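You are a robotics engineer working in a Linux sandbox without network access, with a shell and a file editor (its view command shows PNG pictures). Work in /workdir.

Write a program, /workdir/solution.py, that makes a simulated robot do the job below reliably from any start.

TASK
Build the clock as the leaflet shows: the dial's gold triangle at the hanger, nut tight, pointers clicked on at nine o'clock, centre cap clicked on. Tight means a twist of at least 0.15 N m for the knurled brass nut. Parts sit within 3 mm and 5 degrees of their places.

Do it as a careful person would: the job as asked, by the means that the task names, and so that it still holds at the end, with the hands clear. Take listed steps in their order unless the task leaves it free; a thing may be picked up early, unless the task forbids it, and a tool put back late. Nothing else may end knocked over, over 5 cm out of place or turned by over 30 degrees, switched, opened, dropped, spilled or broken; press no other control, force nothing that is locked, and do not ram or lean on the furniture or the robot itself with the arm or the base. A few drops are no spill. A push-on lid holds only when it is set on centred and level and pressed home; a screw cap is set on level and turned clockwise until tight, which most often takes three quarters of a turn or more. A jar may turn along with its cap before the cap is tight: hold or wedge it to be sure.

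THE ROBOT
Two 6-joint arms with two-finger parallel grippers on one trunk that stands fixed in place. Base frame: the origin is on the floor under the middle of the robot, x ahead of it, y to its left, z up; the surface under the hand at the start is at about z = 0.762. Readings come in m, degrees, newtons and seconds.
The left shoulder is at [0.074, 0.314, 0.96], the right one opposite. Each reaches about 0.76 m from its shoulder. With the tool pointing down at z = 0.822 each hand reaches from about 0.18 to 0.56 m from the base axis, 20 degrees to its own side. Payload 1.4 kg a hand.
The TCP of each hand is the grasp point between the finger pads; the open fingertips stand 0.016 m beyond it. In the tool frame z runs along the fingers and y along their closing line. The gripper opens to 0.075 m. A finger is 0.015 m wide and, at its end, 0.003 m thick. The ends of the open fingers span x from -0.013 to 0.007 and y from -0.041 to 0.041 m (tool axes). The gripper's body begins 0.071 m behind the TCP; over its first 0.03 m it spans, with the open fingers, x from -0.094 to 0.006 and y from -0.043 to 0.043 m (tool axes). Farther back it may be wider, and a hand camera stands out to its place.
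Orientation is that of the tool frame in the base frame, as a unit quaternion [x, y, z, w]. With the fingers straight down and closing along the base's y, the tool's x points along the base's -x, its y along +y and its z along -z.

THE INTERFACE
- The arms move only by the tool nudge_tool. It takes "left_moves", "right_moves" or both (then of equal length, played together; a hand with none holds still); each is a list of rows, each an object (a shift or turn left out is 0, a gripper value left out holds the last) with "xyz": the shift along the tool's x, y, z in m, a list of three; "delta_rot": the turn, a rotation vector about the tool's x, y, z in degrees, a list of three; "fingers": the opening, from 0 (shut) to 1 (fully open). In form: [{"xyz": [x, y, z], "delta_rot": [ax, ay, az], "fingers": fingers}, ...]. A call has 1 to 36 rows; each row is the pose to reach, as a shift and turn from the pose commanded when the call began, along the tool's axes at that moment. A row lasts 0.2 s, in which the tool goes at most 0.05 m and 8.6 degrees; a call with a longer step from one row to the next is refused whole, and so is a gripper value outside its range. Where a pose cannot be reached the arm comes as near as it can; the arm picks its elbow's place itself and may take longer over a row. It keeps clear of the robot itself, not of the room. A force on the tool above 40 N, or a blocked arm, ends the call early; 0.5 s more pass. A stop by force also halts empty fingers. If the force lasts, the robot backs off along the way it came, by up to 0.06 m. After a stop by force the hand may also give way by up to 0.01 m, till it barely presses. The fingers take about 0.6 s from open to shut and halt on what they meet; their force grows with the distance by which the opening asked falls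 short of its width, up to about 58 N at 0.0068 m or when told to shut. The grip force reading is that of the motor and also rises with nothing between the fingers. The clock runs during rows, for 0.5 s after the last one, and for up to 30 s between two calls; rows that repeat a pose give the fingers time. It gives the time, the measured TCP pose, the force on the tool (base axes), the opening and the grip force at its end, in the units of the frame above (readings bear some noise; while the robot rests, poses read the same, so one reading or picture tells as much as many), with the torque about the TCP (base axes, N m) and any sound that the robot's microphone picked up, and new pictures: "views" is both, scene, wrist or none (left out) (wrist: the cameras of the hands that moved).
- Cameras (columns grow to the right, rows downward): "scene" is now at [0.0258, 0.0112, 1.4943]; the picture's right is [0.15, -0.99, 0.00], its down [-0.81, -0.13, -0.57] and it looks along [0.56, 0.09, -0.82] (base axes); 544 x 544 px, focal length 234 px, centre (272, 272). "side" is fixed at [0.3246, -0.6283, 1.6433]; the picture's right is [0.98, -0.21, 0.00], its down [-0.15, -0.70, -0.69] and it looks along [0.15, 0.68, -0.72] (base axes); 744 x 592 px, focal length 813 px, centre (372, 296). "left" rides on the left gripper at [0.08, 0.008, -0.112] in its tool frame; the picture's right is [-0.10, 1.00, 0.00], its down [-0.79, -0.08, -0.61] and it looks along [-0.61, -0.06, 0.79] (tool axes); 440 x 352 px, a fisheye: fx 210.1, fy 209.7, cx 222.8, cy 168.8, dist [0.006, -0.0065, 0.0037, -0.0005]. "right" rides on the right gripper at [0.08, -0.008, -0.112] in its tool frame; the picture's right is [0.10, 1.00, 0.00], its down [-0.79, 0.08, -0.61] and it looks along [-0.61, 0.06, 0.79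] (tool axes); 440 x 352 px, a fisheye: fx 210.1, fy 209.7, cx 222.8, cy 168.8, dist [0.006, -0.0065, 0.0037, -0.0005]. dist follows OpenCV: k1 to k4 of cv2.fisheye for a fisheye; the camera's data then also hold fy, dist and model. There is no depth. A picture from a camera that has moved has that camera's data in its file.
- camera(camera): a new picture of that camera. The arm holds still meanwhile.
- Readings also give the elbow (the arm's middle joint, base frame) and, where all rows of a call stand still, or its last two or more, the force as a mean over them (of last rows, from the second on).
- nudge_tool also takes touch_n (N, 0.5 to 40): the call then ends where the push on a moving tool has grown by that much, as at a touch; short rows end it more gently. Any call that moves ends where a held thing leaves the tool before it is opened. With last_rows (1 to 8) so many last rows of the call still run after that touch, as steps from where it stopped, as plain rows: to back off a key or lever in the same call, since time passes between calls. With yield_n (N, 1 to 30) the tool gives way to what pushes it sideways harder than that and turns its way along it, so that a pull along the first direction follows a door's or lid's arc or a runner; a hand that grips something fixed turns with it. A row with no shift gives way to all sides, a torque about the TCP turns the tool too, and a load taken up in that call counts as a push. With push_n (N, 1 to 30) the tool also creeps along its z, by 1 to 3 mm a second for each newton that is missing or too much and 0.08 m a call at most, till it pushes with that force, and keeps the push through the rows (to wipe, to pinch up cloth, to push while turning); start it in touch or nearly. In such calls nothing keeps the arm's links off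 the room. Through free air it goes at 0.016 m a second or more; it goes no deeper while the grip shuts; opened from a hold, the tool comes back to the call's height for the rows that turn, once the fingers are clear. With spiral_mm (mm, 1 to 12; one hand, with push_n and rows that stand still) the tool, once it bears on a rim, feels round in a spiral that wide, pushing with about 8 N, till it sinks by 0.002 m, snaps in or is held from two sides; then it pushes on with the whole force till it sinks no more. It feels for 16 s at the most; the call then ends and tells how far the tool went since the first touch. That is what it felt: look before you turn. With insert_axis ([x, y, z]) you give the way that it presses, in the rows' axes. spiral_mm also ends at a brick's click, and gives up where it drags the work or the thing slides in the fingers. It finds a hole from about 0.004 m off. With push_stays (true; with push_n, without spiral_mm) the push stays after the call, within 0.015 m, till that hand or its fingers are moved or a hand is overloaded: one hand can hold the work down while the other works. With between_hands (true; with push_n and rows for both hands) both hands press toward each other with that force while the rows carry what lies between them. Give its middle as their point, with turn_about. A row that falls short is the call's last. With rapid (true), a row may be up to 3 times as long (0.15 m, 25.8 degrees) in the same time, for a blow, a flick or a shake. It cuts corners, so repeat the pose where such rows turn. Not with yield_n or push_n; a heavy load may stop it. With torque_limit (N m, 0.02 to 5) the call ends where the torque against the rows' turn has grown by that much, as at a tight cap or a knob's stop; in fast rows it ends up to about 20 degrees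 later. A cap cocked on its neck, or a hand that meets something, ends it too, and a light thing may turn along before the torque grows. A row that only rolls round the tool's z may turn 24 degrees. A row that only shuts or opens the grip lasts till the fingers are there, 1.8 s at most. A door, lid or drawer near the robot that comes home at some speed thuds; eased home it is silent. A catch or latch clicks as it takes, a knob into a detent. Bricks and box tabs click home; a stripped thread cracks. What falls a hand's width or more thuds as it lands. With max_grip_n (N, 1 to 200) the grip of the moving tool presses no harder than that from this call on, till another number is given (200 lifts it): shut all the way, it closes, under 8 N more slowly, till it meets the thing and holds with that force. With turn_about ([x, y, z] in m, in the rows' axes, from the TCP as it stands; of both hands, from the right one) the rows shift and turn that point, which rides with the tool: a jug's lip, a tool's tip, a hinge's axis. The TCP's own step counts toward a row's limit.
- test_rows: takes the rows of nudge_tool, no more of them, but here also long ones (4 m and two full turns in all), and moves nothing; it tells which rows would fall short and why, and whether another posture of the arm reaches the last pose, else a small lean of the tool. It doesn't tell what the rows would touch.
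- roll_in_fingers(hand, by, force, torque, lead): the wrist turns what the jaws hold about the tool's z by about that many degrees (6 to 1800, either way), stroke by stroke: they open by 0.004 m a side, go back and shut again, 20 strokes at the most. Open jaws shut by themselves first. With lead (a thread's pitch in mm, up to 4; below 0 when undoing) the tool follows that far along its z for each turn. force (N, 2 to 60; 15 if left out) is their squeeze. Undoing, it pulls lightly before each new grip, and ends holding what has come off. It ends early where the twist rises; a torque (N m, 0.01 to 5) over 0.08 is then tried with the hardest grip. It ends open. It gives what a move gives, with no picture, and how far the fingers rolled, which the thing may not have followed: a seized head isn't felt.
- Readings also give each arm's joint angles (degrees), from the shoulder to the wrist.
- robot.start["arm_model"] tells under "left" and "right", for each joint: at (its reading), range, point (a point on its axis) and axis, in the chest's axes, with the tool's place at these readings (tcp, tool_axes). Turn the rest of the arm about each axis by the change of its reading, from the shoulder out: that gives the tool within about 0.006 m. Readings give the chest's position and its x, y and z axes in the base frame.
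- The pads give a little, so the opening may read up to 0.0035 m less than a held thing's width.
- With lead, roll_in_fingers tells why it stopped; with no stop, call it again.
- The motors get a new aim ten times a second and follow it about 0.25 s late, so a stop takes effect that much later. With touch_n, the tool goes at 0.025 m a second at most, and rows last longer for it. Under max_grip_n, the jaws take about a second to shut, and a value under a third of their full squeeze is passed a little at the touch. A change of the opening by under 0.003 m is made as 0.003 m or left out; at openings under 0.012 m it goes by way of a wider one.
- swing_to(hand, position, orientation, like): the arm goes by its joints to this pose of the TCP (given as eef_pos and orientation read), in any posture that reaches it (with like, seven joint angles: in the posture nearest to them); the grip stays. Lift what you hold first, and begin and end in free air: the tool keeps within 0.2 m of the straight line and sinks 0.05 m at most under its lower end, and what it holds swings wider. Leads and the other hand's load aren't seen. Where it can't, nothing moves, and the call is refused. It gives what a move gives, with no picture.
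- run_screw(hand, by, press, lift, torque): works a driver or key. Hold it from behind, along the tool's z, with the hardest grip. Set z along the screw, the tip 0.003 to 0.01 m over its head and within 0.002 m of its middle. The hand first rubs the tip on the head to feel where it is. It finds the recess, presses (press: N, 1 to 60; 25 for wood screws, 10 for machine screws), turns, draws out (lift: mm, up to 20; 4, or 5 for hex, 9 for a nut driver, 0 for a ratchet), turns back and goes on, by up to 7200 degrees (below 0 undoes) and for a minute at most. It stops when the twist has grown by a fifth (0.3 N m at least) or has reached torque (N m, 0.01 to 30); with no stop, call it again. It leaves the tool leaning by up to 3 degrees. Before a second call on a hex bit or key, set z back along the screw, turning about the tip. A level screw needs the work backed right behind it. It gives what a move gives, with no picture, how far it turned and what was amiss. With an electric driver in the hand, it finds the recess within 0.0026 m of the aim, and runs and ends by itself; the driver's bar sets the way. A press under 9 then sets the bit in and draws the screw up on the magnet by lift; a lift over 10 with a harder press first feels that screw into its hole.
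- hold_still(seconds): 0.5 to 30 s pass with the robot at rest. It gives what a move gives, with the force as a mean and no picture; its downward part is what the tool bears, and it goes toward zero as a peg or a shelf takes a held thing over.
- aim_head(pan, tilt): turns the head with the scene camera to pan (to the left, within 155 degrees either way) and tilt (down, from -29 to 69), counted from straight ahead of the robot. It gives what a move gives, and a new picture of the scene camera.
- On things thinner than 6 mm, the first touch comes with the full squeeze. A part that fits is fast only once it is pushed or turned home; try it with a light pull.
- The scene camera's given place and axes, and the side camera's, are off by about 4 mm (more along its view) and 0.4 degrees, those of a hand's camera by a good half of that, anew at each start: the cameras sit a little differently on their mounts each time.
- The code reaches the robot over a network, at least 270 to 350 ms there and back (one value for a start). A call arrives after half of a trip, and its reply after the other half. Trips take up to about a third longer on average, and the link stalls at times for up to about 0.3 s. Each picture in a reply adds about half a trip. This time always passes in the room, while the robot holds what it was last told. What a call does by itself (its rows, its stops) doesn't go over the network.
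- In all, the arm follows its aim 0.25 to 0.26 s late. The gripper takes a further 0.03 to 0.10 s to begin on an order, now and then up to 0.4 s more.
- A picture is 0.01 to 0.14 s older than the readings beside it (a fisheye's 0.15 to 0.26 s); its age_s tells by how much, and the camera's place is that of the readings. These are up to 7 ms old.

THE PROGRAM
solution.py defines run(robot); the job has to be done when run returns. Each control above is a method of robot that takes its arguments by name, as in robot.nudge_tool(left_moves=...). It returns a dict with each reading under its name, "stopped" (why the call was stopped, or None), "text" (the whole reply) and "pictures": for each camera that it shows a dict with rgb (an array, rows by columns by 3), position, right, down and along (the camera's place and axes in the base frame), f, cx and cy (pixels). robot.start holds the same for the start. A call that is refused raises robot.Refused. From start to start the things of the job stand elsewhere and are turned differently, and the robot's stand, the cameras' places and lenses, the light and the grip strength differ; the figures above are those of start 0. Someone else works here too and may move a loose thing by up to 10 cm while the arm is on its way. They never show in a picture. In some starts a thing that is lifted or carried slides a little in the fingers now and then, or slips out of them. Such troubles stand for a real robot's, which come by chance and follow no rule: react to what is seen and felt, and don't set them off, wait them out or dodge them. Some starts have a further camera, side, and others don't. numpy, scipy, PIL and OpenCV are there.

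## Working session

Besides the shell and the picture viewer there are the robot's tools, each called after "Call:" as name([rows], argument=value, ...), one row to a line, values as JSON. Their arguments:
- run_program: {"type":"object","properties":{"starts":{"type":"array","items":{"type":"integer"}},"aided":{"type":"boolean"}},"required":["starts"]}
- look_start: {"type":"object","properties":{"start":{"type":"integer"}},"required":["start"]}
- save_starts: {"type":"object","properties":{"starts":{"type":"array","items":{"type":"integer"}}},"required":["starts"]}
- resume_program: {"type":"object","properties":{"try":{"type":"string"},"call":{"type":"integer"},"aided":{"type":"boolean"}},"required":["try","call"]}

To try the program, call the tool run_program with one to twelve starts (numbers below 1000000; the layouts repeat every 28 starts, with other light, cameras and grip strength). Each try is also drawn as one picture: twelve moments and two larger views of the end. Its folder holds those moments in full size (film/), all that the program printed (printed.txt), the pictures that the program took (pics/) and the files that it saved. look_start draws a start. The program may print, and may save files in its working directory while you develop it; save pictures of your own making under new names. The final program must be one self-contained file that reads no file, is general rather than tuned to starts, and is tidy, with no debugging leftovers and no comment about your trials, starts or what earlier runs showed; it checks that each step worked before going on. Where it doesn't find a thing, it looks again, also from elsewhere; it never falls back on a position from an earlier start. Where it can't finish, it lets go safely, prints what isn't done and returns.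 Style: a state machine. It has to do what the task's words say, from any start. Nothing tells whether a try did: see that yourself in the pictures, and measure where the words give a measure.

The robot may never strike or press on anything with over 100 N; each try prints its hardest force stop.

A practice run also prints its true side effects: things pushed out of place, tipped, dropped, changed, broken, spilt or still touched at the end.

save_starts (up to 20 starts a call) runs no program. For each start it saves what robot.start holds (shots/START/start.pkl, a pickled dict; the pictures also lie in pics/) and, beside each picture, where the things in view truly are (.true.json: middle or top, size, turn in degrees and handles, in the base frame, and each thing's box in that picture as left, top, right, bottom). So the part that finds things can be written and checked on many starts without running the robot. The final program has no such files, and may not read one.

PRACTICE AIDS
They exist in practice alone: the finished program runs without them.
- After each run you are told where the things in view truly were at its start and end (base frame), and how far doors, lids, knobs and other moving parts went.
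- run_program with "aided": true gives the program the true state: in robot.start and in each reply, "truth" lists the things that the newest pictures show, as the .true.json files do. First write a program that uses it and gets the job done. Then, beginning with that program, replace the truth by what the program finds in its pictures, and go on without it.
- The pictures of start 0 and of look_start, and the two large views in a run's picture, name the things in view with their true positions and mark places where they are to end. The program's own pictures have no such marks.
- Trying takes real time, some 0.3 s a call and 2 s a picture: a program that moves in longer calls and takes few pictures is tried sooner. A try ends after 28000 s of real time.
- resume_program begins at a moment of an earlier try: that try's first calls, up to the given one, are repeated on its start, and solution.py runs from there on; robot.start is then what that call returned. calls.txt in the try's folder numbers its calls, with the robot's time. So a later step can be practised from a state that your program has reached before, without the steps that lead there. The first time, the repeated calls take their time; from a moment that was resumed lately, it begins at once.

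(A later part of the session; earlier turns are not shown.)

```bash
cd /workdir; cat core.py
```

```text
import numpy as np, pickle, cv2
from kin import *
from models import *
np.set_printoptions(precision=1,suppress=True,linewidth=190)
UP=np.array([0,0,1.])
CORNER=np.array([.006,0,.016])
def twist(A,B): return np.r_[A[:3,3]-B[:3,3],m2rv(A[:3,:3]@B[:3,:3].T)]
def shifted(T,x): return frame(T[:3,3]+x[:3],rv2m(x[3:])@T[:3,:3] if len(x)>3 else T[:3,:3])
def yaw(T): return np.degrees(np.arctan2(T[1,0],T[0,0]))
def mm(x): return np.r_[x[:3]*1e3,np.degrees(x[3:])]
class Fail(Exception): pass
class Thing:
    def __init__(s,name,solids,T,index): s.name,s.solids,s.T,s.index=name,solids,T,index
class Arm:
    def __init__(s,w,side,start,index):
        s.w,s.side,s.index=w,side,index; s.chain=Chain(start,side); s.sign=1 if side=='left' else -1
        s.offset=np.zeros(6); s.bias=np.zeros(6); s.read(start); s.command=s.q.copy(); s.aim=frame(*s.chain.fk(s.q))
        s.band=np.array([.45,1.5,.9,1.4,.95,.85]); s.centre=np.zeros(6); s.cam=inv(s.reading)@Shot(start['pictures'][side]).T
    def read(s,r):
        p,R=pose(r,s.side); q=joints(r,s.side); p1,_,J,_=s.chain.fk(q,True); J=J[:3]*np.pi/180
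        s.q=q+J.T@np.linalg.solve(J@J.T+np.eye(3)*(.0001/.03)**2,p-p1); s.reading=frame(p,R)
        s.width=r[s.side+'_gripper_width']; s.force=np.array(r[s.side+'_force']); s.torque=np.array(r[s.side+'_ft_torque']); s.grip=r[s.side+'_grip_force']
    def model(s,q): return frame(*s.chain.fk(q+s.offset))
    @property
    def pose(s): return shifted(s.model(s.q),s.bias)
    def jac(s,q=None): return s.chain.fk((s.q if q is None else q)+s.offset,True)[2]
    def solve(s,T,q0=None):
        G=shifted(T,-s.bias); q,e=s.chain.ik(G[:3,3],G[:3,:3],(s.q if q0 is None else q0)+s.offset,clip=False); q=q-s.offset
        if e>1e-4 or (q<s.chain.rng[:,0]).any() or (q>s.chain.rng[:,1]).any(): raise Fail(f'{s.side} cannot reach {T[:3,3]*1e3} {q}')
        return q
    def radial(s,p): return np.degrees(np.arctan2(p[1]-.3*s.sign,p[0]-.06))
    def swing(s,T,fingers=None):
        q=s.solve(T,np.array([-s.radial(T[:3,3]),40,90,30,90,0.])); p,R=s.chain.fk(q)
        s.w.call('swing_to',hand=s.side,position=p.tolist(),orientation=Rot.from_matrix(R).as_quat().tolist(),like=np.insert(q,2,0).tolist())
        s.command=q; s.aim=frame(p,R); s.play([q]*3,fingers)
    def play(s,qs,fingers=None,**k):
        poses=[]; last=s.aim
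        for q in qs:
            T=frame(*s.chain.fk(q)); d=twist(T,last); n=int(max(np.linalg.norm(d[:3])/.045,np.degrees(np.linalg.norm(d[3:]))/8))+1
            poses+=[shifted(last,d*(i+1)/n) for i in range(n)]; last=T
        for i in range(0,len(poses),36):
            rows=[inv(s.aim)@T for T in poses[i:i+36]]
            rows=[dict(xyz=T[:3,3].tolist(),delta_rot=np.degrees(m2rv(T[:3,:3])).tolist(),**({} if fingers is None else dict(fingers=float(np.clip(fingers/.075,0,1))))) for T in rows]
            r=s.w.call('nudge_tool',**{s.side+'_moves':rows},**k); s.aim=poses[min(i+36,len(poses))-1]
        s.command=np.array(qs[-1]); return r
    def follow(s,path,fingers=None,extra=0,learn=True,**k):
        q=s.q; qs=[]
        for T in path: q=s.solve(T,q); qs.append(q)
        return s.track(qs,fingers,extra,learn,**k)
    def track(s,qs,fingers=None,extra=0,learn=True,**k):
        lag=np.clip(s.command-s.q-s.centre,-s.band,s.band); cs=[]; q0=s.q; last=s.q
        for i,q in enumerate(qs):
            lag=np.clip(lag+(q-last)*s.band/.06,-s.band,s.band)
            if i==0: cs.append(q0+s.centre+lag+extra)
            cs.append(q+s.centre+lag+extra); last=q
        r=s.play(cs+[cs[-1]],fingers,**k)
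        if learn and not r['stopped']:
            way=np.sign(lag); sure=(np.abs(lag)>=s.band-1e-9)&((s.q-q0)*way>.25); miss=np.clip(qs[-1]-s.q,-1,1)
            stuck=(np.abs(lag)>=s.band-1e-9)&~sure&(miss*way>.15)
            s.centre+=np.where(sure|stuck,.3*miss,0); s.band+=np.where(sure|stuck,.3*miss*way,0)
            s.w.dbg('   miss',np.round(miss,2),'band',np.round(s.band,2),'c',np.round(s.centre,2))
        return r
    def line(s,T,step=.015,turn=5,start=None):
        A=s.pose if start is None else start; d=twist(T,A); n=int(max(np.linalg.norm(d[:3])/step,np.degrees(np.linalg.norm(d[3:]))/turn))+1
        return [shifted(A,d*(i+1)/n) for i in range(n)]
    def move(s,T,fingers=None,step=.015,**k): return s.follow(s.line(T,step),fingers,**k)
    def relax(s,fingers=None,n=2,**k): return s.play([s.q+s.centre]*n,fingers,**k)
    def look(s): return Shot(s.w.call('camera',camera=s.side)['pictures'][s.side])
    def fingers(s): return [(g,inv(s.cam)) for g in gripper(round(s.width,4))]
class World:
    def __init__(s,robot):
        s.robot=robot; s.calls=0; s.reply=robot.start; s.arms=[]; s.things={}; s.verbose=False; s.nimg=0
        s.left,s.right=s.arms=[Arm(s,h,robot.start,6*i) for i,h in enumerate(('left','right'))]
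        s.cov=np.diag(np.r_[[np.radians(2.5)]*12,[.006,.006,.001,.04]*3]**2)
    def __getstate__(s): return {k:v for k,v in s.__dict__.items() if k!='robot'}
    def dbg(s,*a):
        if s.verbose: print(*a)
    def call(s,name,**k):
        r=getattr(s.robot,name)(**k); s.calls+=1
        if name!='camera':
            s.reply=r
            for a in s.arms: a.read(r)
            if r.get('stopped'): print('STOP',s.calls,r['stopped'])
            for key in r:
                if key not in s.robot.start and key not in('stopped','pictures','truth') and 'allow' not in key and 'mean' not in key: print('   +',s.calls,key,r[key])
        return r
    def add(s,name,solids,T): s.things[name]=Thing(name,solids,T,12+4*len(s.things)); return s.things[name]
    def around(s,arm,skip):
        C=inv(arm.pose@arm.cam); return [(g,C@t.T) for t in s.things.values() if t is not skip for g in t.solids if g.size>.03]
    def sight(s,arm,thing,shot=None,search=0,others=(),solids=None,sig=(.004,2)):
        shot=shot or arm.look(); T=inv(arm.pose@arm.cam)@thing.T; oth=arm.fingers()+list(others)+s.around(arm,thing); tcp=inv(arm.cam)[:3,3]; solids=solids or thing.solids
        if search: T=coarse(shot,solids,T,oth,search,tcp); sig=(.02,8)
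        T,info=fit(shot,solids,T,oth,sig=sig,pivot=tcp,marks=getattr(thing,'marks',None)); rel=arm.cam@T
        s.keep(draw(shot,T,info,2,items=others),thing.name)
        if info['share']<.5: raise Fail(f'{thing.name} not seen {info["share"]}')
        before=twist(thing.T@inv(rel),arm.pose); s.update(arm,thing,rel)
        print(f'  sight {s.calls} {arm.side[0]} {thing.name} {info["share"]:.2f} {info["rms"]:.2f} n{info["n"]} jump',mm(before),*(('bias',mm(arm.bias),'off',arm.offset) if s.verbose else ()))
        return shot
    def update(s,arm,thing,rel):
        E=thing.T@inv(rel); y=twist(E,arm.model(arm.q)); H=np.zeros((6,len(s.cov))); H[:,arm.index:arm.index+6]=arm.jac(); i=thing.index
        H[:3,i:i+3]=-np.eye(3); H[:,i+3]=-np.r_[np.cross(UP,E[:3,3]-thing.T[:3,3]),UP]
        s.cov+=np.diag(np.r_[[np.radians(.03)]*12,[.0001,.0001,0,.001]*3]**2)
        S=H@s.cov@H.T+np.diag(np.r_[[.0015]*3,[np.radians(.4)]*3]**2); K=s.cov@H.T@np.linalg.inv(S); x=K@y; s.cov=s.cov-K@H@s.cov
        for a in s.arms: a.offset=a.offset+np.degrees(x[a.index:a.index+6])
        for t in s.things.values(): t.T=shifted(t.T,np.r_[x[t.index:t.index+3],0,0,x[t.index+3]])
        arm.bias=twist(thing.T@inv(rel),arm.model(arm.q))
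    def keep(s,im,tag): s.nimg+=1; cv2.imwrite(f'd{s.calls:03d}_{tag}.jpg',im[:,:,::-1])
    def save(s,tag): pickle.dump(s,open(f'w_{tag}.pkl','wb')); print('SAVED',tag,'call',s.calls,'clock',s.reply['clock'])
def restore(robot,run,tag):
    import glob; w=pickle.load(open(glob.glob(f'/workdir/runs/{run}*/w_{tag}.pkl')[0],'rb')); w.robot=robot; return w
def held(p,az,tilt,out,depth):
    """tool pose whose lowest finger corner lies depth under p and out nearer the robot"""
    R=lean(az,tilt); return frame(np.asarray(p)-Rz(az)@[out,0,0]-depth*UP-R@CORNER,R)
def truth(r,*names):
    for t in r.get('truth',[]):
        if any(n in t['name'] for n in names): print('   T',t['name'],np.array(t['centre'])*1e3,'yaw',t.get('yaw'),'tilt',t.get('tilt'),{k:v for k,v in t.items() if k not in('name','centre','yaw','tilt','size','box')})
def from_truth(w):
    T={t['name']:t for t in w.robot.start['truth']}
    w.add('holder',holder(),frame([.53,T['gold bottle lid']['centre'][1]+.661,.8195]))
    for name,so,n,off in(('dboard',dboard(),'black rubber spacer',(.05,-.09,0)),('hboard',hboard(),'knurled brass nut',(.05,.075,0))):
        R=Rz(T[n]['yaw']+90); c=np.array(T[n]['centre'])-R@off; c[2]=.748; w.add(name,so,frame(c,R))
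def calibrate(w,a):
    a.swing(frame([.30,a.sign*.17,.90],lean(-a.sign*25,-15))); a.move(frame([.27,a.sign*.17,.83],lean(-a.sign*25,-25)))
    sh=a.look(); a.cam,i=tool_cam(sh,w.reply,a.side); print('cal',a.side,'%.2f %.2f'%(i['share'],i['rms']),a.cam[:3,3]*1e3)

STIFF=np.array([80,80,80,10,10,10.])
def lean_on(a,F,point,torque=(0,0,0)):
    J=a.jac(); return np.degrees(J.T@np.r_[F,np.cross(a.pose[:3,:3]@point,F)+torque]/STIFF)
class Part:
    def __init__(s,name,board,at,r,h,solids,depth,out=.0015,turn=0): s.name,s.board,s.home,s.r,s.h,s.solids,s.depth,s.out=name,board,frame([*at,.009],Rz(turn)),r,h,solids,depth,out
def pointer(c):
    p={**BP,'h0':0}; return [disc(p['hr'],0,.0064,'black'),blade(p,c,np.zeros(2),(1,0))]
PARTS=dict(spacer=Part('spacer','dboard',(.05,-.09),.016,.004,[disc(.0158,0,.0038,'black')],.0025),
 washer=Part('washer','dboard',(-.045,-.09),.011,.002,[disc(.0109,0,.002,'brass')],.003),
 nut=Part('nut','hboard',(.05,.075),.0125,.008,[disc(.0122,0,.0075,'brass')],0),
 hour=Part('hour','hboard',(.05,-.0662),.008,.007,pointer('h'),-.0025,turn=90),
 minute=Part('minute','hboard',(-.0662,-.03),.008,.007,pointer('m'),-.001),
 cap=Part('cap','hboard',(-.0453,.075),.0065,.010,[lathe([(.0063,0)]+[(.0063*np.cos(a),.0066+.0034*np.sin(a)) for a in np.radians([0,25,50,75,89])],'brass',n=24)],0))
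def inhand(w,a,part,shot,sig=(.001,3)):
    T0=inv(a.cam)@a.load; d=unit(T0[:3,3]); pr=np.diag(1/np.r_[[sig[0]]*3,[np.radians(sig[1])]*3]**2); pr[:3,:3]+=np.outer(d,d)/.0001**2
    T,i=fit(shot,part.solids,T0,a.fingers(),basis=pr,reach=(4,3,2,2))
    w.keep(draw(shot,T,i,3)[300:800,400:950],'hand'); new=a.cam@T
    print('  inhand',part.name,'%.2f %.2f n%d'%(i['share'],i['rms'],i['n']),mm(twist(inv(a.load)@new,np.eye(4))),'sd',np.sqrt(np.diag(i['cov']))[:3]*1e3 if 'cov' in i else '')
    return new,i
def pick(w,a,part,az,tilt,grip=20):
    B=w.things[part.board]; goal=lambda dz:held((B.T@part.home)[:3,3]+dz*UP,az,tilt,part.out,part.depth); op=2*part.r+.016
    a.move(goal(.05),fingers=op,step=.025); w.sight(a,B,search=3)
    a.move(goal(.018)); w.sight(a,B)
    for k in range(4):
        a.move(goal(0),step=.006); w.sight(a,B); e=Rz(-az)@(app(a.pose,CORNER)-app(goal(0),CORNER)); print('pick err',e*1e3)
        if (np.abs(e)<[.0012,.002,.0008]).all(): break
    a.relax(0,n=7,max_grip_n=grip); print('closed',a.width,a.grip,a.force)
    sh=w.sight(a,B); a.load=inv(a.pose)@B.T@part.home; print('load',app(inv(a.load),CORNER)*1e3); inhand(w,a,part,sh)
    a.move(shifted(a.pose,.03*UP),step=.005); print('lifted',a.width,a.grip,a.force)
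    a.load,i=inhand(w,a,part,a.look()); truth(w.reply,part.name)

def thread(w,a,P,az,tilt,zs,solids=None):
    H=w.things['holder']
    def goal(z):
        R=lean(az,tilt); return frame(app(H.T,[0,0,z])-R@a.load[:3,3],R)
    def see():
        w.sight(a,H,others=[(s,inv(a.cam)@a.load) for s in P.solids],solids=solids); e=(inv(H.T)@a.pose@a.load)[:3,3]; print('at',e*1e3,a.force); return e
    if zs[0]>.06: a.move(shifted(a.pose,(goal(zs[0])[2,3]-a.pose[2,3])*UP),step=.025)
    for z in zs: a.move(goal(z),step=.025 if z>.06 else .005); see()
def edgewise(c,az,dip,inside=.010):
    R=Rz(az)@Ry(dip)@lean(0,90)@Rz(-90); return frame(np.asarray(c)-Rz(az)@[.075,0,0]+R[:,2]*inside,R)
DIAL=[disc(.075,-.003,.003,'teal',n=90)]
def rectify(shot,T,res=.0005,R=.085):
    g=np.arange(-R,R,res); P=np.stack(np.broadcast_arrays(-g[:,None],-g[None,:],.003),-1); return shot.at(shot.proj(app(T,P)))
def see_dial(w,a,guess,shot=None,others=(),search=0,sig=(.01,6)):
    shot=shot or a.look(); C=a.pose@a.cam; T=inv(C)@guess
    oth=a.fingers()+w.around(a,w.things['dboard'])+[(s,inv(C)@X) for s,X in others]
    if search: T=coarse(shot,DIAL,T,oth,search,T[:3,3])
    T,i=fit(shot,DIAL,T,oth,sig=sig); w.keep(draw(shot,T,i,2),'dial'); w.keep(rectify(shot,T).clip(0,255).astype(np.uint8),'flat')
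    X=C@T; Y=inv(w.things['holder'].T)@X; print('  dial',w.calls,'%.2f %.2f'%(i['share'],i['rms']),'at',Y[:3,3]*1e3,'normal',np.degrees(Y[:2,2])); return X
def dial_angle(shot,T,top=.003):
    """angle of the gold triangle in the frame T (dial -> camera)"""
    a=np.radians(np.arange(0,360,.5)); r=np.arange(.052,.074,.001)[:,None]
    uv=shot.proj(app(T,np.stack(np.broadcast_arrays(r*np.cos(a),r*np.sin(a),top),-1))); c=shot.at(uv); ok=shot.inside(uv)
    gold=np.clip((c[...,0]-c[...,2])/(c.sum(-1)+30)*6,0,1)*ok
    x,y=r*np.cos(a),r*np.sin(a); tri=np.clip(((x-.0535)*.55-np.abs(y))/.001+.5,0,1)*(x>0); dots=sum(np.exp(-((x-.064*np.cos(k*np.pi/6))**2+(y-.064*np.sin(k*np.pi/6))**2)/(2*(.002 if k%3 else .003)**2)) for k in range(1,12))
    m=tri+dots; m=m-m.mean(1,keepdims=True); sc=np.fft.irfft((np.fft.rfft(gold)*np.conj(np.fft.rfft(m))).sum(0)); i=sc.argmax()
    return (np.degrees(a[i])+180)%360-180,sc[i]/(m*m).sum()
def dial_seen(w,a,guess,others=(),search=0):
    sh=a.look(); X=see_dial(w,a,guess,sh,others,search); C=a.pose@a.cam; ang,sc=dial_angle(sh,inv(C)@X); X=X@frame(R=Rz(ang))
    T,i=fit(sh,DIAL,inv(C)@X,a.fingers()+[(s,inv(C)@Y) for s,Y in others],marks=dots(),reach=(3,2,2)); X=C@T; w.keep(draw(sh,T,i,2),'dial'); print('  refined %.2f'%i['share'],(inv(w.things['holder'].T)@X)[:3,3]*1e3,np.degrees(X[:2,2]),end=''); print('  angle %.1f %.2f'%(yaw(inv(w.things['holder'].T)@X),sc)); return X

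def dots(r=.06375,z=.003): return np.array([[r*np.cos(k*np.pi/6),r*np.sin(k*np.pi/6),z] for k in range(1,12)])

def rub(w,a,by):
    H=w.things['holder']; S=H.T[:3,3]; mid=a.radial(S)
    def at(az,r,z=0): return held(S+(.007+z)*UP-Rz(az)@[r,0,0],az,38,.0095,.014)
    a0,a1=mid-by/2,mid+by/2; n=int(abs(by)/3)+2
    a.move(at(a0,.09,.05),fingers=0,step=.025,max_grip_n=10); a.move(at(a0,.085)); a.move(at(a0,.0745),step=.003); print('rub touch',a.force,mm(twist(a.pose,at(a0,.075))))
    ex=lean_on(a,Rz(mid)@[1.5,0,0],CORNER)
    a.follow([at(z,.074) for z in np.linspace(a0,a1,n)],extra=ex,learn=False,views='both'); print('rub end',a.force,mm(twist(a.pose,at(a1,.075)))); truth(w.reply,'clock dial')
    a.move(shifted(a.pose,Rz(a1)@[-.012,0,0]),learn=False); a.move(shifted(a.pose,Rz(a1)@[-.01,0,.05]),views='both'); truth(w.reply,'clock dial')
```

```bash
cd /workdir; cat kin.py vis.py trk.py models.py
```

```text
import numpy as np
from scipy.spatial.transform import Rotation as Rot
def rv2m(v): return Rot.from_rotvec(v).as_matrix()
def m2rv(R): return Rot.from_matrix(R).as_rotvec()
def Rz(d): return rv2m([0,0,np.radians(d)])
def Ry(d): return rv2m([0,np.radians(d),0])
def Rx(d): return rv2m([np.radians(d),0,0])
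DOWN=np.diag([-1.,1,-1])
def lean(az,tilt): return Rz(az)@Ry(-tilt)@DOWN
class Chain:
    def __init__(s,start,hand):
        m=start['arm_model'][hand]; k=[0,1,3,4,5,6]
        c=np.array(start['chest position'])
        s.at=np.array(m['at'])[k]; s.rng=np.array(m['range'])[k]
        s.pt=np.array(m['point'])[k]+[0,0,0.96]; a=np.array(m['axis'])[k]; s.ax=a/np.linalg.norm(a,axis=1)[:,None]
        s.p=np.array(m['tcp'])+[0,0,0.96]; s.R=Rot.from_matrix(np.array(m['tool_axes']).T).as_matrix()
    def fk(s,q,jac=False):
        R=np.eye(3);t=np.zeros(3);A=[];P=[]
        for i in range(6):
            A.append(R@s.ax[i]);P.append(R@s.pt[i]+t)
            Ri=rv2m(s.ax[i]*np.radians(q[i]-s.at[i])); t=t+R@(s.pt[i]-Ri@s.pt[i]); R=R@Ri
        p=R@s.p+t;Rt=R@s.R
        if not jac: return p,Rt
        A=np.array(A);P=np.array(P)
        return p,Rt,np.vstack([np.cross(A,p-P).T,A.T]),P
    def ik(s,p,R,q0,it=60,clip=True):
        q=np.array(q0,float)
        for _ in range(it):
            p1,R1,J,_=s.fk(q,True)
            e=np.r_[p-p1,0.2*m2rv(R@R1.T)]; J=J*np.array([1,1,1,.2,.2,.2])[:,None]
            if np.linalg.norm(e)<1e-6: break
            dq=np.degrees(np.linalg.solve(J.T@J+1e-5*np.eye(6),J.T@e)); dq*=min(1,15/np.abs(dq).max())
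            q=q+dq
            if clip: q=np.clip(q,s.rng[:,0],s.rng[:,1])
        return q,np.linalg.norm(e)
def joints(r,h): return np.array(r[h+'_joint angles'])[[0,1,3,4,5,6]]
def pose(r,h): return np.array(r[h+'_eef_pos']), Rot.from_quat(r[h+'_orientation']).as_matrix()
import numpy as np, cv2, json
from scipy.ndimage import map_coordinates
from kin import rv2m,m2rv,Rz
def load(path):
    d=json.load(open(path.replace('.png','.json'))); d['rgb']=cv2.imread(path)[:,:,::-1].copy(); return d
class View:
    def __init__(s,pic):
        s.rgb=np.asarray(pic['rgb'],np.float32); s.f=np.array([pic['f'],pic.get('fy',pic['f'])]); s.c=np.array([pic['cx'],pic['cy']])-0.5
        s.k=pic.get('dist'); s.p=np.array(pic['position'],float)
        u,_,vt=np.linalg.svd(np.array([pic['right'],pic['down'],pic['along']]).T); s.R=u@vt
    def proj(s,X):
        if s.k is None: return X[...,:2]/X[...,2:]*s.f+s.c
        r=np.maximum(np.hypot(X[...,0],X[...,1]),1e-12); t=np.arctan2(r,X[...,2]); t2=t*t; k=s.k
        return X[...,:2]*(t*(1+t2*(k[0]+t2*(k[1]+t2*(k[2]+t2*k[3]))))/r)[...,None]*s.f+s.c
    def ray(s,uv):
        a=(np.asarray(uv,float)-s.c)/s.f
        if s.k is None:
            d=np.concatenate([a,np.ones(a.shape[:-1]+(1,))],-1); return d/np.linalg.norm(d,axis=-1,keepdims=True)
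        r=np.maximum(np.hypot(a[...,0],a[...,1]),1e-12); t=r.copy(); k=s.k
        for _ in range(5): t2=t*t; t=r/(1+t2*(k[0]+t2*(k[1]+t2*(k[2]+t2*k[3]))))
        return np.concatenate([a*(np.sin(t)/r)[...,None],np.cos(t)[...,None]],-1)
    def w2i(s,P): return s.proj((np.asarray(P)-s.p)@s.R)
    def plane(s,uv,z):
        d=s.ray(uv)@s.R.T; return s.p+d*((z-s.p[2])/d[...,2])[...,None]
    def topdown(s,x0,x1,y0,y1,z,res):
        xs=np.arange(x1,x0,-res); ys=np.arange(y1,y0,-res)
        P=np.stack(np.broadcast_arrays(xs[:,None],ys[None,:],z),-1); uv=s.w2i(P).astype(np.float32)
        return cv2.remap(s.rgb,uv[...,0],uv[...,1],cv2.INTER_CUBIC)
import numpy as np, cv2
from scipy.spatial import ConvexHull
from scipy.ndimage import map_coordinates, gaussian_filter1d
from kin import rv2m,m2rv,Rz
from vis import View,load
def frame(p=(0,0,0),R=None):
    T=np.eye(4); T[:3,3]=p
    if R is not None: T[:3,:3]=R
    return T
def inv(T): return frame(-T[:3,:3].T@T[:3,3],T[:3,:3].T)
def app(T,P): return np.asarray(P)@T[:3,:3].T+T[:3,3]
def unit(v): return v/np.maximum(np.linalg.norm(v,axis=-1,keepdims=True),1e-12)
class Solid:
    def __init__(s,pts,mat,name=''):
        pts=np.asarray(pts,float); h=ConvexHull(pts); s.pts=pts; s.mat=mat; s.name=name; s.mid=pts.mean(0); s.size=np.linalg.norm(pts-s.mid,axis=1).max()
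        eq,idx=np.unique(np.round(h.equations,7),axis=0,return_inverse=True); s.planes=eq
        E=[(*np.delete(h.simplices[i],k),idx[i],idx[j]) for i in range(len(idx)) for k,j in enumerate(h.neighbors[i]) if j>i and idx[i]!=idx[j]]
        E=np.array(E); s.a,s.b,s.faces=pts[E[:,0]],pts[E[:,1]],E[:,2:]
    def outline(s,eye,step):
        seen=s.planes[:,:3]@eye+s.planes[:,3]>0
        k=seen[s.faces[:,0]]!=seen[s.faces[:,1]]; a,b=s.a[k],s.b[k]
        if not len(a): return np.zeros((0,3)),np.zeros((0,3))
        n=np.cross(a-eye,b-eye); m=unit(n); m*=np.sign(np.sum(m*(a-s.mid),1))[:,None]
        ang=np.arctan2(np.linalg.norm(n,axis=1),np.sum((a-eye)*(b-eye),1)); cum=np.r_[0,np.cumsum(ang)]
        t=np.arange(step/2,cum[-1],step); i=np.searchsorted(cum,t)-1; f=(t-cum[i])/ang[i]
        da,db=np.linalg.norm(a-eye,axis=1)[i],np.linalg.norm(b-eye,axis=1)[i]
        f=f*da/(f*da+(1-f)*db)
        return a[i]+(b[i]-a[i])*f[:,None],m[i]
    def hit(s,eye,d):
        out=np.full(len(d),np.inf); c=s.mid-eye
        near=np.linalg.norm(np.cross(d,c),axis=1)<s.size
        den=d[near]@s.planes[:,:3].T; num=-(s.planes[:,:3]@eye+s.planes[:,3])
        with np.errstate(divide='ignore',invalid='ignore'): t=num/den
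        t0=np.where(den<0,t,0).max(1); t1=np.where(den>=0,t,np.inf).min(1)
        out[near]=np.where((t0<t1)&(t0>0),t0,np.inf); return out
def box(x0,x1,y0,y1,z0,z1,mat,name=''): return Solid([(x,y,z) for x in(x0,x1) for y in(y0,y1) for z in(z0,z1)],mat,name)
def lathe(prof,mat,at=(0,0),n=40,name=''):
    a=np.arange(n)*2*np.pi/n; k=2/(1+np.cos(np.pi/n))
    return Solid([(at[0]+k*r*np.cos(t),at[1]+k*r*np.sin(t),z) for r,z in prof for t in a],mat,name)
def disc(r,z0,z1,mat,at=(0,0),n=40,name=''): return lathe([(r,z0),(r,z1)],mat,at,n,name)
COL=dict(wood=(1,.79,.5),table=(1,1,1),steel=(1,1,1),white=(1,1,1),brass=(1,.68,.12),teal=(.15,.6,.72),black=(0,0,0),grip=(0,0,0))
MATS=list(COL)
def contrast(a,b):
    ca,cb=np.array(COL[a],float),np.array(COL[b],float)
    if np.allclose(ca,cb): return np.zeros(3)
    if ca.any() and cb.any() and 'teal' in(a,b): return np.array([-1. if a=='teal' else 1,0,0])
    if not ca.any(): return -unit(cb)
    if not cb.any(): return unit(ca)
    cb=unit(cb); return unit(ca-(ca@cb)*cb)
CON=np.array([[contrast(a,b) for b in MATS] for a in MATS])
def cast(items,d):
    """items: (solid, T solid->camera). returns index of the first solid on each ray (-1 none), distance"""
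    D=np.array([s.hit(inv(T)[:3,3],d@T[:3,:3]) for s,T in items]); i=D.argmin(0); t=D.min(0)
    return np.where(np.isfinite(t),i,-1),t
class Shot(View):
    def __init__(s,pic):
        View.__init__(s,pic); s.raw=s.rgb
        g=s.rgb[285:345,170:270].reshape(-1,3).mean(0) if s.k is not None else np.median(s.rgb.reshape(-1,3),0)
        s.rgb=s.rgb*(g.mean()/g).astype(np.float32); s.T=frame(s.p,s.R)
    def inside(s,uv,m=4):
        h,w=s.rgb.shape[:2]; ok=(uv[...,0]>m)&(uv[...,0]<w-1-m)&(uv[...,1]>m)&(uv[...,1]<h-1-m)
        return ok&(np.linalg.norm(uv-s.c,axis=-1)<222-m) if s.k is not None else ok
    def at(s,uv):
        uv=uv.astype(np.float32); sh=uv.shape[:-1]; u=uv.reshape(-1,sh[-1],2)
        return cv2.remap(s.rgb,u[...,0],u[...,1],cv2.INTER_LINEAR,borderMode=cv2.BORDER_REPLICATE).reshape(*sh,3)
def samples(shot,solids,T,others,step=2.0,gap=2.0):
    eye=inv(T)[:3,3]; items=[(s,T) for s in solids]+list(others); mats=np.array([MATS.index(s.mat) for s,_ in items]+[MATS.index('table')])
    P,M,own=[],[],[]
    for i,s in enumerate(solids):
        p,m=s.outline(eye,step/shot.f[0]*(1 if s.size<0.04 else 1.5)); P.append(p);M.append(m);own.append(np.full(len(p),i))
    P,M,own=np.vstack(P),np.vstack(M),np.concatenate(own)
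    X=app(T,P); ok=shot.inside(shot.proj(X)); P,M,own,X=P[ok],M[ok],own[ok],X[ok]
    d,m=unit(X),M@T[:3,:3].T; px=1/shot.f[0]; n=len(P)
    if n==0: return P,M,np.zeros((0,3)),own
    hit=cast(items,unit(np.vstack([d+m*px*k for k in(-0.3,-gap,0.4,gap)])))[0].reshape(4,n); mt=mats[hit]
    W=CON[mats[own],mt[2]]
    ok=(hit[0]==own)&(mt[1]==mats[own])&(mt[2]==mt[3])&W.any(1)&(mt[2]!=MATS.index('grip'))
    return P[ok],M[ok],W[ok],own[ok]
def normals(shot,T,P,M):
    X=app(T,P); m=M@T[:3,:3].T; uv=shot.proj(X); t=unit(shot.proj(X+1e-4*np.cross(unit(X),m))-uv); n=np.c_[-t[:,1],t[:,0]]
    return X,uv,n*np.sign(np.sum(n*(shot.proj(X+1e-4*m)-uv),1))[:,None]
def edges(shot,uv,n,W,L):
    ts=np.arange(-L-2,L+2.01,0.5); tan=np.c_[-n[:,1],n[:,0]]
    f=sum(np.einsum('ntc,nc->nt',shot.at(uv[:,None]+n[:,None]*ts[None,:,None]+k*tan[:,None]),W) for k in(-.7,0,.7))/3
    g=-gaussian_filter1d(f,1.3,axis=1,order=1,mode='nearest')*2
    sc=g*np.exp(-0.5*(ts/(1.5*L))**2); sc[:,:3]=sc[:,-3:]=-1e9
    i=sc.argmax(1); r=np.arange(len(i))
    for _ in range(2): i=np.clip(i+(g[r,i+1]>g[r,i]).astype(int)-(g[r,i-1]>g[r,i]),2,len(ts)-3)
    a,b,c=g[r,i-1],g[r,i],g[r,i+1]; peak=(b>=a)&(b>=c)
    return ts[i]+0.25*np.clip((a-c)/np.minimum(a-2*b+c,-1e-6),-1,1),np.where(peak,b,0)
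def nudge(T,x,pivot): R=rv2m(x[3:]); return frame(pivot+x[:3]-R@pivot,R)@T
def coarse(shot,solids,T,others,deg,pivot):
    P,M,W,_=samples(shot,solids,T,others,step=4); X,uv,n=normals(shot,T,P,M)
    if len(P)<10: return T
    sm=cv2.GaussianBlur(shot.rgb,(0,0),1.5); h,w=sm.shape[:2]; best=(-1e9,None)
    ax=unit(X.mean(0)); k=int(deg*3.7/2); sh=np.mgrid[-k:k+1,-k:k+1].reshape(2,-1).T*2.0
    for roll in np.radians(np.arange(-deg,deg+.1,deg/3)):
      for sc in (0.94,1,1.06):
        T1=nudge(T,np.r_[X.mean(0)*(sc-1),ax*roll],np.zeros(3)); u=shot.proj(app(T1,P))
        def look(k): q=(u+k*n)[None]+sh[:,None]; q=q.astype(np.float32); return cv2.remap(sm,q[...,0],q[...,1],cv2.INTER_LINEAR,borderMode=cv2.BORDER_REPLICATE)
        v=np.tanh(np.einsum('snc,nc->sn',look(-2)-look(2),W)/15).mean(1); i=v.argmax()
        if v[i]>best[0]:
            c=u.mean(0); best=(v[i],nudge(T1,np.r_[0,0,0,np.cross(shot.ray(c),shot.ray(c+sh[i]))],np.zeros(3)))
    return best[1]
def spots(shot,P,T,others,L):
    """measured picture places of gold dots"""
    X=app(T,P); uv=shot.proj(X); ok=shot.inside(uv,8)
    A=np.stack([shot.proj(app(T,P+e))-uv for e in np.eye(3)[:2]*.001],-1)
    if others:
        for e in np.array([[1,0,0],[-1,0,0],[0,1,0],[0,-1,0]])*.005: Y=app(T,P+e); ok&=cast(others,unit(Y))[1]>np.linalg.norm(Y,axis=1)
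    g=np.mgrid[-8:8.1:.5,-8:8.1:.5].reshape(2,-1).T; S=np.linalg.inv(A@A.transpose(0,2,1)*4**2+np.eye(2)*2**2); at=uv.copy()
    for k in range(4):
        c=shot.at(at[:,None]+g); gold=np.maximum(.4*c[...,0]+.6*c[...,1]-c[...,2]-4,0)**1.5
        d=np.einsum('gi,nij,gj->ng',g,S,g); wgt=gold*(np.clip(3-2*d,0,1) if k else np.linalg.norm(g,axis=1)<L+2)
        at=at+wgt@g/(wgt.sum(1)[:,None]+1e-6)
    ok&=gold[:,len(g)//2]>10**1.5
    return P[ok],at[ok]
def fit(shot,solids,T,others=(),sig=(0.01,5),pivot=None,reach=(6,4,2.5,2,2),T0=None,basis=None,marks=None):
    T0=T if T0 is None else T0; pivot=T[:3,3] if pivot is None else pivot
    prior=np.diag(1/np.r_[[sig[0]]*3,[np.radians(sig[1])]*3]**2) if basis is None else basis
    for L in reach:
        P,M,W,own=samples(shot,solids,T,others)
        if len(P)<8: return T,dict(share=0,rms=9,n=len(P))
        X,uv,n=normals(shot,T,P,M); off,st=edges(shot,uv,n,W,L); goal=uv+n*off[:,None]
        w0=np.clip((st-1.5)/4,0,1)
        if marks is not None:
            Q,at=spots(shot,marks,T,list(others),L); k=len(Q)
            P=np.vstack([P,Q,Q]); goal=np.vstack([goal,at,at]); n=np.vstack([n,np.repeat(np.eye(2),k,0)]); w0=np.r_[w0,np.full(2*k,6.)]; own=np.r_[own,np.full(2*k,-1)]
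        for it,c in enumerate((L,L/2,max(L/3,.8),max(L/4,.8))):
            X=app(T,P); uv=shot.proj(X); r=np.sum((goal-uv)*n,1)
            G=np.stack([np.sum((shot.proj(X+1e-5*e)-uv)*n,1) for e in np.eye(3)],1)/1e-5
            J=np.c_[G,np.cross(X-pivot,G)]; w=w0/(1+(r/c)**2)**2/0.5**2
            D=T@inv(T0); x0=np.r_[app(D,pivot)-pivot,m2rv(D[:3,:3])]
            H=J.T@(J*w[:,None])+prior
            T=nudge(T,np.linalg.solve(H,J.T@(w*r)-prior@x0),pivot)
    r=np.sum((goal-shot.proj(app(T,P)))*n,1); good=(np.abs(r)<1)&(w0>.3)
    return T,dict(share=good.mean(),rms=np.sqrt(np.mean(r[good]**2)) if good.any() else 9,n=len(P),P=P,r=r,good=good,own=own,goal=goal,nrm=n,cov=np.linalg.inv(H),M=M,st=st)
def draw(shot,T,info,s=3,im=None,items=()):
    if im is None: im=cv2.resize(shot.raw,None,fx=s,fy=s,interpolation=cv2.INTER_CUBIC).clip(0,255).astype(np.uint8)
    for so,Ts in items:
        for u in shot.proj(app(Ts,so.outline(inv(Ts)[:3,3],1/shot.f[0])[0])): cv2.circle(im,tuple(np.round((u+.5)*s-.5).astype(int)),0,(255,0,255),-1)
    if info and 'P' in info:
        for u,g in zip(shot.proj(app(T,info['P'])),info['good']): cv2.circle(im,tuple(np.round((u+.5)*s-.5).astype(int)),1,(0,255,0) if g else (255,0,0),-1)
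    return im
from trk import *
from functools import lru_cache
@lru_cache(None)
def gripper(w):
    out=[]
    for s in (1,-1):
        f=lambda pts:[(x,s*(w/2+y),z) for x,y,z in pts]
        mid=[(.006,0,-.0104),(.006,.0075,-.0104),(-.0269,.0004,-.0104),(-.0269,.004,-.0104)]
        out.append(Solid(f([(x,y,.016) for x in(.006,-.0063) for y in(.00015,.00277)]+mid),'grip'))
        out.append(Solid(f(mid+[(.009,.0208,-.05),(.009,.004,-.05),(-.05,.004,-.05),(-.05,.012,-.05)]),'grip'))
    return out+[box(-.094,.010,-w/2-.032,w/2+.032,-.07,-.048,'grip'),box(-.094,.012,-.055,.055,-.13,-.06,'grip')]
def rbox(h,r,z0,z1,mat):
    a=np.radians([0,45,90]); pts=[]
    for sx in(1,-1):
        for sy in(1,-1):
            for t in a:
                for rr,z in((r,z0),(r,z1-r),(r*.707,z1-r*.293),(0,z1)): pts.append((sx*(h-r+rr*np.cos(t)),sy*(h-r+rr*np.sin(t)),z))
    return Solid(pts,mat)
HP=dict(hb=.0418,zb=-.0071,zp=-.0674,hm=.02855,rm=.0045,r1=.004,z1=.0208,r2=.0026,z2=.0294,r3=.00175,z3=.0355,r4=.0008,z4=.0415)
def holder(p=HP,arg=None):
    return [box(-p['hb'],p['hb'],-p['hb'],p['hb'],p['zp'],p['zb'],'wood'),rbox(p['hm'],p['rm'],p['zb'],0,'black'),
      lathe([(p['r1'],0),(p['r1'],p['z1']-.0012),(p['r2'],p['z1'])],'brass',n=20),disc(p['r2'],p['z1'],p['z2'],'white',n=16),disc(p['r3'],p['z2'],p['z3'],'brass',n=16),disc(p['r4'],p['z3'],p['z4'],'steel',n=12),
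      box(.028,.098,-.007,.007,-.005,-.003,'steel')]
BP=dict(t=.008,sx=.05,sy=-.09,sr=.0158,s0=.009,s1=.0128,wx=-.045,wy=-.09,wr=.0109,w0=.009,w1=.011,dx=.01,dy=.04,dr=.075,d0=.046,d1=.052,pr=.024,
        nx=.05,ny=.075,nr=.0122,n0=.009,n1=.0165,cx=-.0453,cy=.075,cr=.0063,c0=.009,c1=.0156,c2=.019,hx=.05,hy=-.0662,mx=-.0662,my=-.03,hr=.00783,h0=.009,h1=.0154,
        hl=.0438,ml=.0629,hw=.00675,mw=.00486,hk=.0267,mk=.0397,rw=.00286,tw=.0002,bt=.0025)
def board(p): return box(-.1,.1,-.12,.12,-p['t'],0,'wood')
def dboard(p=BP,arg=None):
    return [board(p),disc(p['sr'],p['s0'],p['s1'],'black',(p['sx'],p['sy'])),disc(p['wr'],p['w0'],p['w1'],'brass',(p['wx'],p['wy'])),disc(p['dr'],p['d0'],p['d1'],'teal',(p['dx'],p['dy']),n=90),disc(p['pr'],0,p['d0'],'wood',(p['dx'],p['dy']))]
def blade(p,c,at,d):
    d=np.array(d,float); e=np.array([-d[1],d[0]])
    return Solid([(*(at+d*l+e*s*w),z) for l,w in((.006,p['rw']),(p[c+'k'],p[c+'w']),(p[c+'l'],p['tw'])) for s in(1,-1) for z in(p['h0'],p['h0']+p['bt'])],'black')
def hboard(p=BP,arg=None):
    H=np.array([p['hx'],p['hy']]);M=np.array([p['mx'],p['my']]); k=p['c2']-p['c1']
    return [board(p),disc(p['nr'],p['n0'],p['n1'],'brass',(p['nx'],p['ny'])),lathe([(p['cr'],p['c0'])]+[(p['cr']*np.cos(a),p['c1']+k*np.sin(a)) for a in np.radians([0,25,50,75,89])],'brass',(p['cx'],p['cy']),24),
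      disc(p['hr'],p['h0'],p['h1'],'black',H),blade(p,'h',H,(0,1)),disc(p['hr'],p['h0'],p['h1'],'black',M),blade(p,'m',M,(1,0))]
def tool_cam(shot,r,h):
    """calibrated camera->tool from an open-finger picture"""
    from kin import pose
    T0=inv(shot.T)@frame(*pose(r,h)); g=gripper(r[h+'_gripper_width']); pr=np.diag(1/np.r_[[.003]*3,[np.radians(.23)]*3]**2)
    T,i=fit(shot,g[:4],T0,[(s,T0) for s in g[4:]],basis=pr,pivot=np.zeros(3),reach=(10,7,4,3,2,2)); return inv(T),i
```

View /workdir/start0/pics/000_side.png

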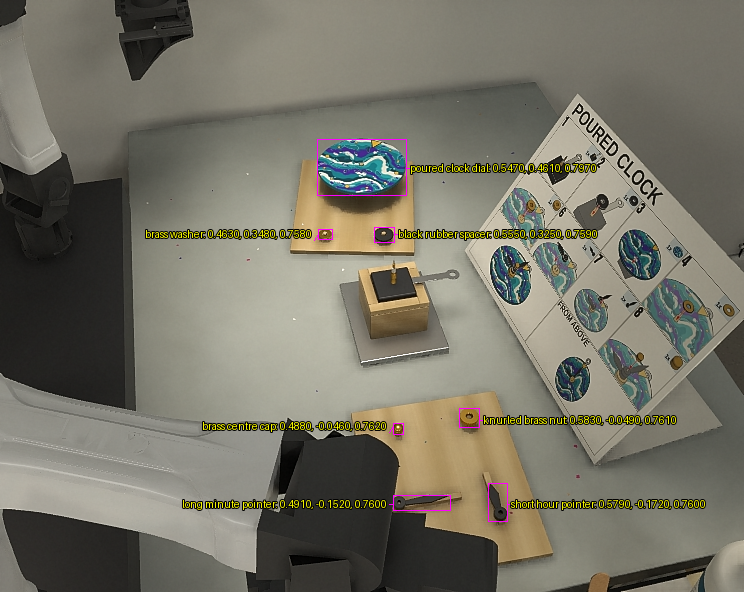

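View /workdir/start0/pics/000_scene.png

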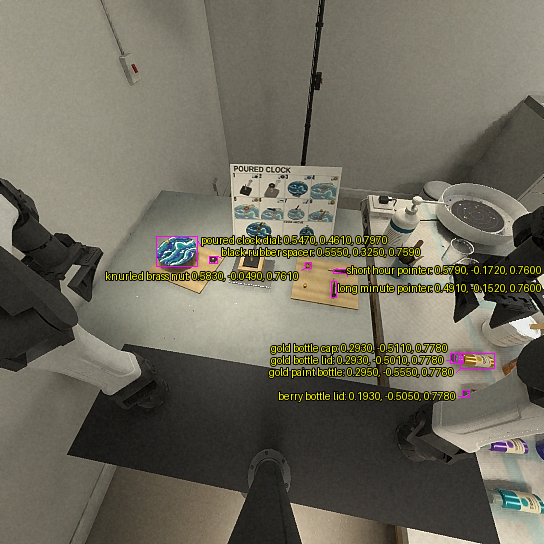

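```bash
cd /workdir; cat solution.py e_rub.py mont.py; ls runs; ls runs/009_start3 | head -50; cat runs/009_start3/calls.txt | head -30; cat runs/009_start3/printed.txt | head -30
```

```text
import sys; sys.path.insert(0,'/workdir')
from core import *
def run(robot):
    w=restore(robot,'009','seen'); L,R=w.arms; w.verbose=False
    H=w.things['holder']; S=H.T[:3,3]; np.set_printoptions(precision=2)
    T=held(S+.085*UP-[.03,0,0],L.radial(S),30,0,0); L.move(T); L.relax()
    band=np.array([.5,1.9,1.,1.4,.95,.9])
    for j in (0,4,3,1,2):
        e=np.eye(6)[j]; base=L.q.copy(); lever=L.jac()[:3,j]; 
        for s in (-1,1):
            L.play([base+e*(L.q[j]-base[j]+s*band[j]*.4)]*2)
            for A in (1.0,1.2,1.4,1.7,2.0):
                out=[]
                for rep in range(3):
                    p0=L.reading[:3,3].copy(); c=base+e*(L.q[j]-base[j])
                    L.play([c+e*s*band[j]*A,c+e*s*band[j]*.4])
                    d=L.reading[:3,3]-p0; out.append(d@unit(lever)*1e3)
                print(j,s,A,np.array(out),end=' | ')
            print()
import sys; sys.path.insert(0,'/workdir')
from core import *
def run(robot):
    w=restore(robot,'013','dial_on'); L,R=w.arms; w.verbose=False
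    D=w.things['dboard']; H=w.things['holder']; S=H.T[:3,3]
    D.solids=[s for k,s in enumerate(dboard()) if k not in(1,3)]
    X=dial_seen(w,R,w.dial)
    R.move(shifted(R.pose,[-.1,-.16,0]),step=.03)
    L.move(shifted(L.pose,.03*UP))
    for k in range(3):
        by=-yaw(inv(H.T)@X)
        if abs(by)<1.5: break
        rub(w,L,by); L.move(shifted(L.pose,Rz(L.radial(S))@[.06,0,.05]),fingers=.075)
        X=dial_seen(w,L,frame(X[:3,3]))
    w.dial=X; w.save('dial_set')
    H.solids=[disc(.075,.004,.010,'teal',n=90)]+holder()[2:6]+holder()[:1]; H.marks=dots(z=.010); H.T=X@frame([0,0,-.007]); H.T=frame(H.T[:3,3],Rz(yaw(H.T)))
    P=PARTS['washer']; az=L.radial((D.T@P.home)[:3,3]); tilt=24
    pick(w,L,P,az,tilt,grip=10); w.save('washer')
    thread(w,L,P,L.radial(S),tilt,(.07,.05,.045,.036,.026,.018,.014))
    L.relax(.035,n=4,views='both'); truth(w.reply,'washer')
    L.move(shifted(L.pose,.06*UP),views='both'); truth(w.reply,'washer','clock dial')
    w.save('washer_on')
import sys
from PIL import Image, ImageDraw
def mont(files,out,cols=4,scale=1.0,crop=None):
    ims=[]
    for f in files:
        im=Image.open(f).convert('RGB') if isinstance(f,str) else Image.fromarray(f)
        if crop: im=im.crop(crop)
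        if scale!=1: im=im.resize((int(im.width*scale),int(im.height*scale)),Image.BICUBIC)
        if isinstance(f,str): ImageDraw.Draw(im).text((2,2),'/'.join(f.split('/')[-3::2]),fill=(255,255,0))
        ims.append(im)
    w=max(i.width for i in ims);h=max(i.height for i in ims)
    W=Image.new('RGB',(w*min(cols,len(ims)),h*((len(ims)+cols-1)//cols)))
    for i,m in enumerate(ims): W.paste(m,((i%cols)*w,(i//cols)*h))
    W.save(out)
if __name__=='__main__':
    crop=None if sys.argv[3]=='-' else tuple(map(int,sys.argv[3].split(',')))
    mont(sys.argv[4:],'v/m.png',int(sys.argv[1]),float(sys.argv[2]),crop)
003_start11
004_start11
005_start11
006_start13
007_start13
008_start2
008_start26
008_start3
009_start3
010_start3
011_start3
012_start3
013_start3
014_start3
015_start3
016_start3
calls.txt
d012_dboard.jpg
d014_holder.jpg
d016_holder.jpg
d019_holder.jpg
d021_holder.jpg
d027_holder.jpg
d036_holder.jpg
film
film.png
pics
printed.txt
solution.py
w_seen.pkl
1 1.7 s swing_to
2 3.2 s nudge_tool
3 5.7 s nudge_tool
4 6.0 s camera
5 9.7 s nudge_tool
6 11.4 s swing_to
7 12.9 s nudge_tool
8 15.4 s nudge_tool
9 15.7 s camera
10 19.4 s nudge_tool
11 23.9 s nudge_tool
12 24.2 s camera
13 28.4 s nudge_tool
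14 28.7 s camera
15 30.9 s nudge_tool
16 31.3 s camera
17 33.2 s nudge_tool
18 35.2 s nudge_tool
19 35.6 s camera
20 37.2 s nudge_tool
21 37.6 s camera
22 39.3 s nudge_tool
23 40.8 s nudge_tool
24 42.3 s nudge_tool
25 43.8 s nudge_tool
26 45.2 s nudge_tool
27 45.6 s camera
28 47.7 s nudge_tool
29 49.5 s nudge_tool
30 51.4 s nudge_tool
   + 2 left_mean force [0.58, -0.25, 0.77]
   + 2 right_mean force [0.22, -0.17, -0.09]
   miss [-0.1 -0.3 -0.1  0.3  0.2  0.1] band [0.4 1.4 0.9 1.3 0.9 0.9] c [-0.  -0.1 -0.   0.1  0.1  0. ]
cal left 1.00 0.18 [  78.5    8.7 -107.2]
   miss [ 0.2  0.7  0.2  0.  -0.   0.1] band [0.4 1.2 0.9 1.3 0.9 0.9] c [0.1 0.1 0.  0.1 0.1 0. ]
   + 7 left_mean force [1.41, -0.57, 0.99]
   + 7 right_mean force [-0.12, 0.16, 0.91]
   miss [-0.1 -0.6  0.1 -0.1 -0.2  0. ] band [0.4 1.3 0.9 1.4 1.  0.9] c [-0.  -0.2  0.  -0.  -0.1  0. ]
cal right 1.00 0.15 [  79.7   -4.8 -108.7]
   miss [ 0.1 -0.   0.3  0.1 -0.   0.6] band [0.4 1.3 1.  1.4 1.  0.9] c [ 0.  -0.2  0.1  0.  -0.1  0. ]
   miss [-0.2  0.1 -0.4 -0.3 -0.1 -0. ] band [0.4 1.2 1.  1.3 0.9 0.9] c [-0.   0.1 -0.1  0.1  0.   0. ]
  sight 12 l dboard 0.84 0.29 n176 jump [-2.6 -4.9  8.   3.8 -4.4 -0.4] bias [-0.3  0.2 -1.2  0.3 -0.2 -0.1] off [ 1.7 -1.6  1.6 -3.7  4.6  0.2]
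   miss [-0.1  1.  -1.   1.   0.1  0.2] band [0.4 1.6 1.3 1.6 0.9 0.8] c [-0.   0.5 -0.4  0.4  0.1  0.1]
  sight 14 l holder 0.95 0.29 n223 jump [-9.   1.5  1.4 -0.6 -0.  -0.4] bias [-0.4  0.1 -0.1 -0.2 -0.2 -0. ] off [ 1.8 -2.2  2.7 -4.3  4.4  0. ]
   miss [ 0.  -0.2 -0.5  0.1 -0.  -0.1] band [0.4 1.5 1.2 1.6 0.9 0.8] c [-0.   0.4 -0.6  0.4  0.1  0.1]
  sight 16 l holder 0.94 0.28 n263 jump [-0.  -2.3 -0.1 -0.1 -0.  -0.5] bias [-0.2 -1.1 -0.1 -0.2 -0.1 -0.2] off [ 1.9 -2.2  2.7 -4.4  4.3  0.1]
SAVED seen call 16 clock 30.9
   miss [ 0.1 -0.9  0.3  0.3 -0.   0.2] band [0.5 1.8 1.3 1.5 0.9 0.8] c [-0.   0.1 -0.5  0.5  0.1  0.1]
   miss [ 0.  -0.3 -0.1 -0.3 -0.1  0. ] band [0.5 1.7 1.3 1.6 0.9 0.8] c [-0.   0.  -0.5  0.4  0.1  0.1]
  sight 19 l holder 0.87 0.31 n209 jump [ 2.4 -0.8  0.5 -0.1  0.1  0.3] bias [ 1.1 -0.9  0.2 -0.2 -0.   0. ] off [ 1.8 -1.7  1.7 -4.   4.2 -0. ]
   miss [ 0.   0.1  0.4 -0.3  0.1 -0.1] band [0.5 1.7 1.4 1.7 0.9 0.8] c [-0.   0.  -0.4  0.3  0.1  0.1]
  sight 21 l holder 0.86 0.33 n188 jump [-0.3  0.5 -0.5  0.2  0.4  0.1] bias [ 0.5 -0.2 -0.2 -0.1  0.3  0.1] off [ 1.8 -1.6  1.5 -3.9  4.2 -0. ]
down [-33.6  -0.3   4.8] [1.6 0.  2.8]
down [-33.5  -0.5   4.5] [0.6 1.1 4.1]
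down [-33.4  -0.8   4.6] [-0.8  0.6  5.3]
down [-33.2  -0.8   4.6] [-1.1  1.2  6. ]
down [-33.2  -0.9   4.5] [-1.3 -0.1  5.7]
  sight 27 l holder 0.86 0.33 n199 jump [ 0.1 -0.1  0.7 -0.   0.   0.1] bias [ 0.5 -0.3  0.3 -0.1  0.2  0.1] off [ 1.8 -1.5  1.4 -3.8  4.1  0. ]
corner [-33.   -1.    5.2]
   + 28 left_mean force [-1.58, 0.26, 2.93]
```

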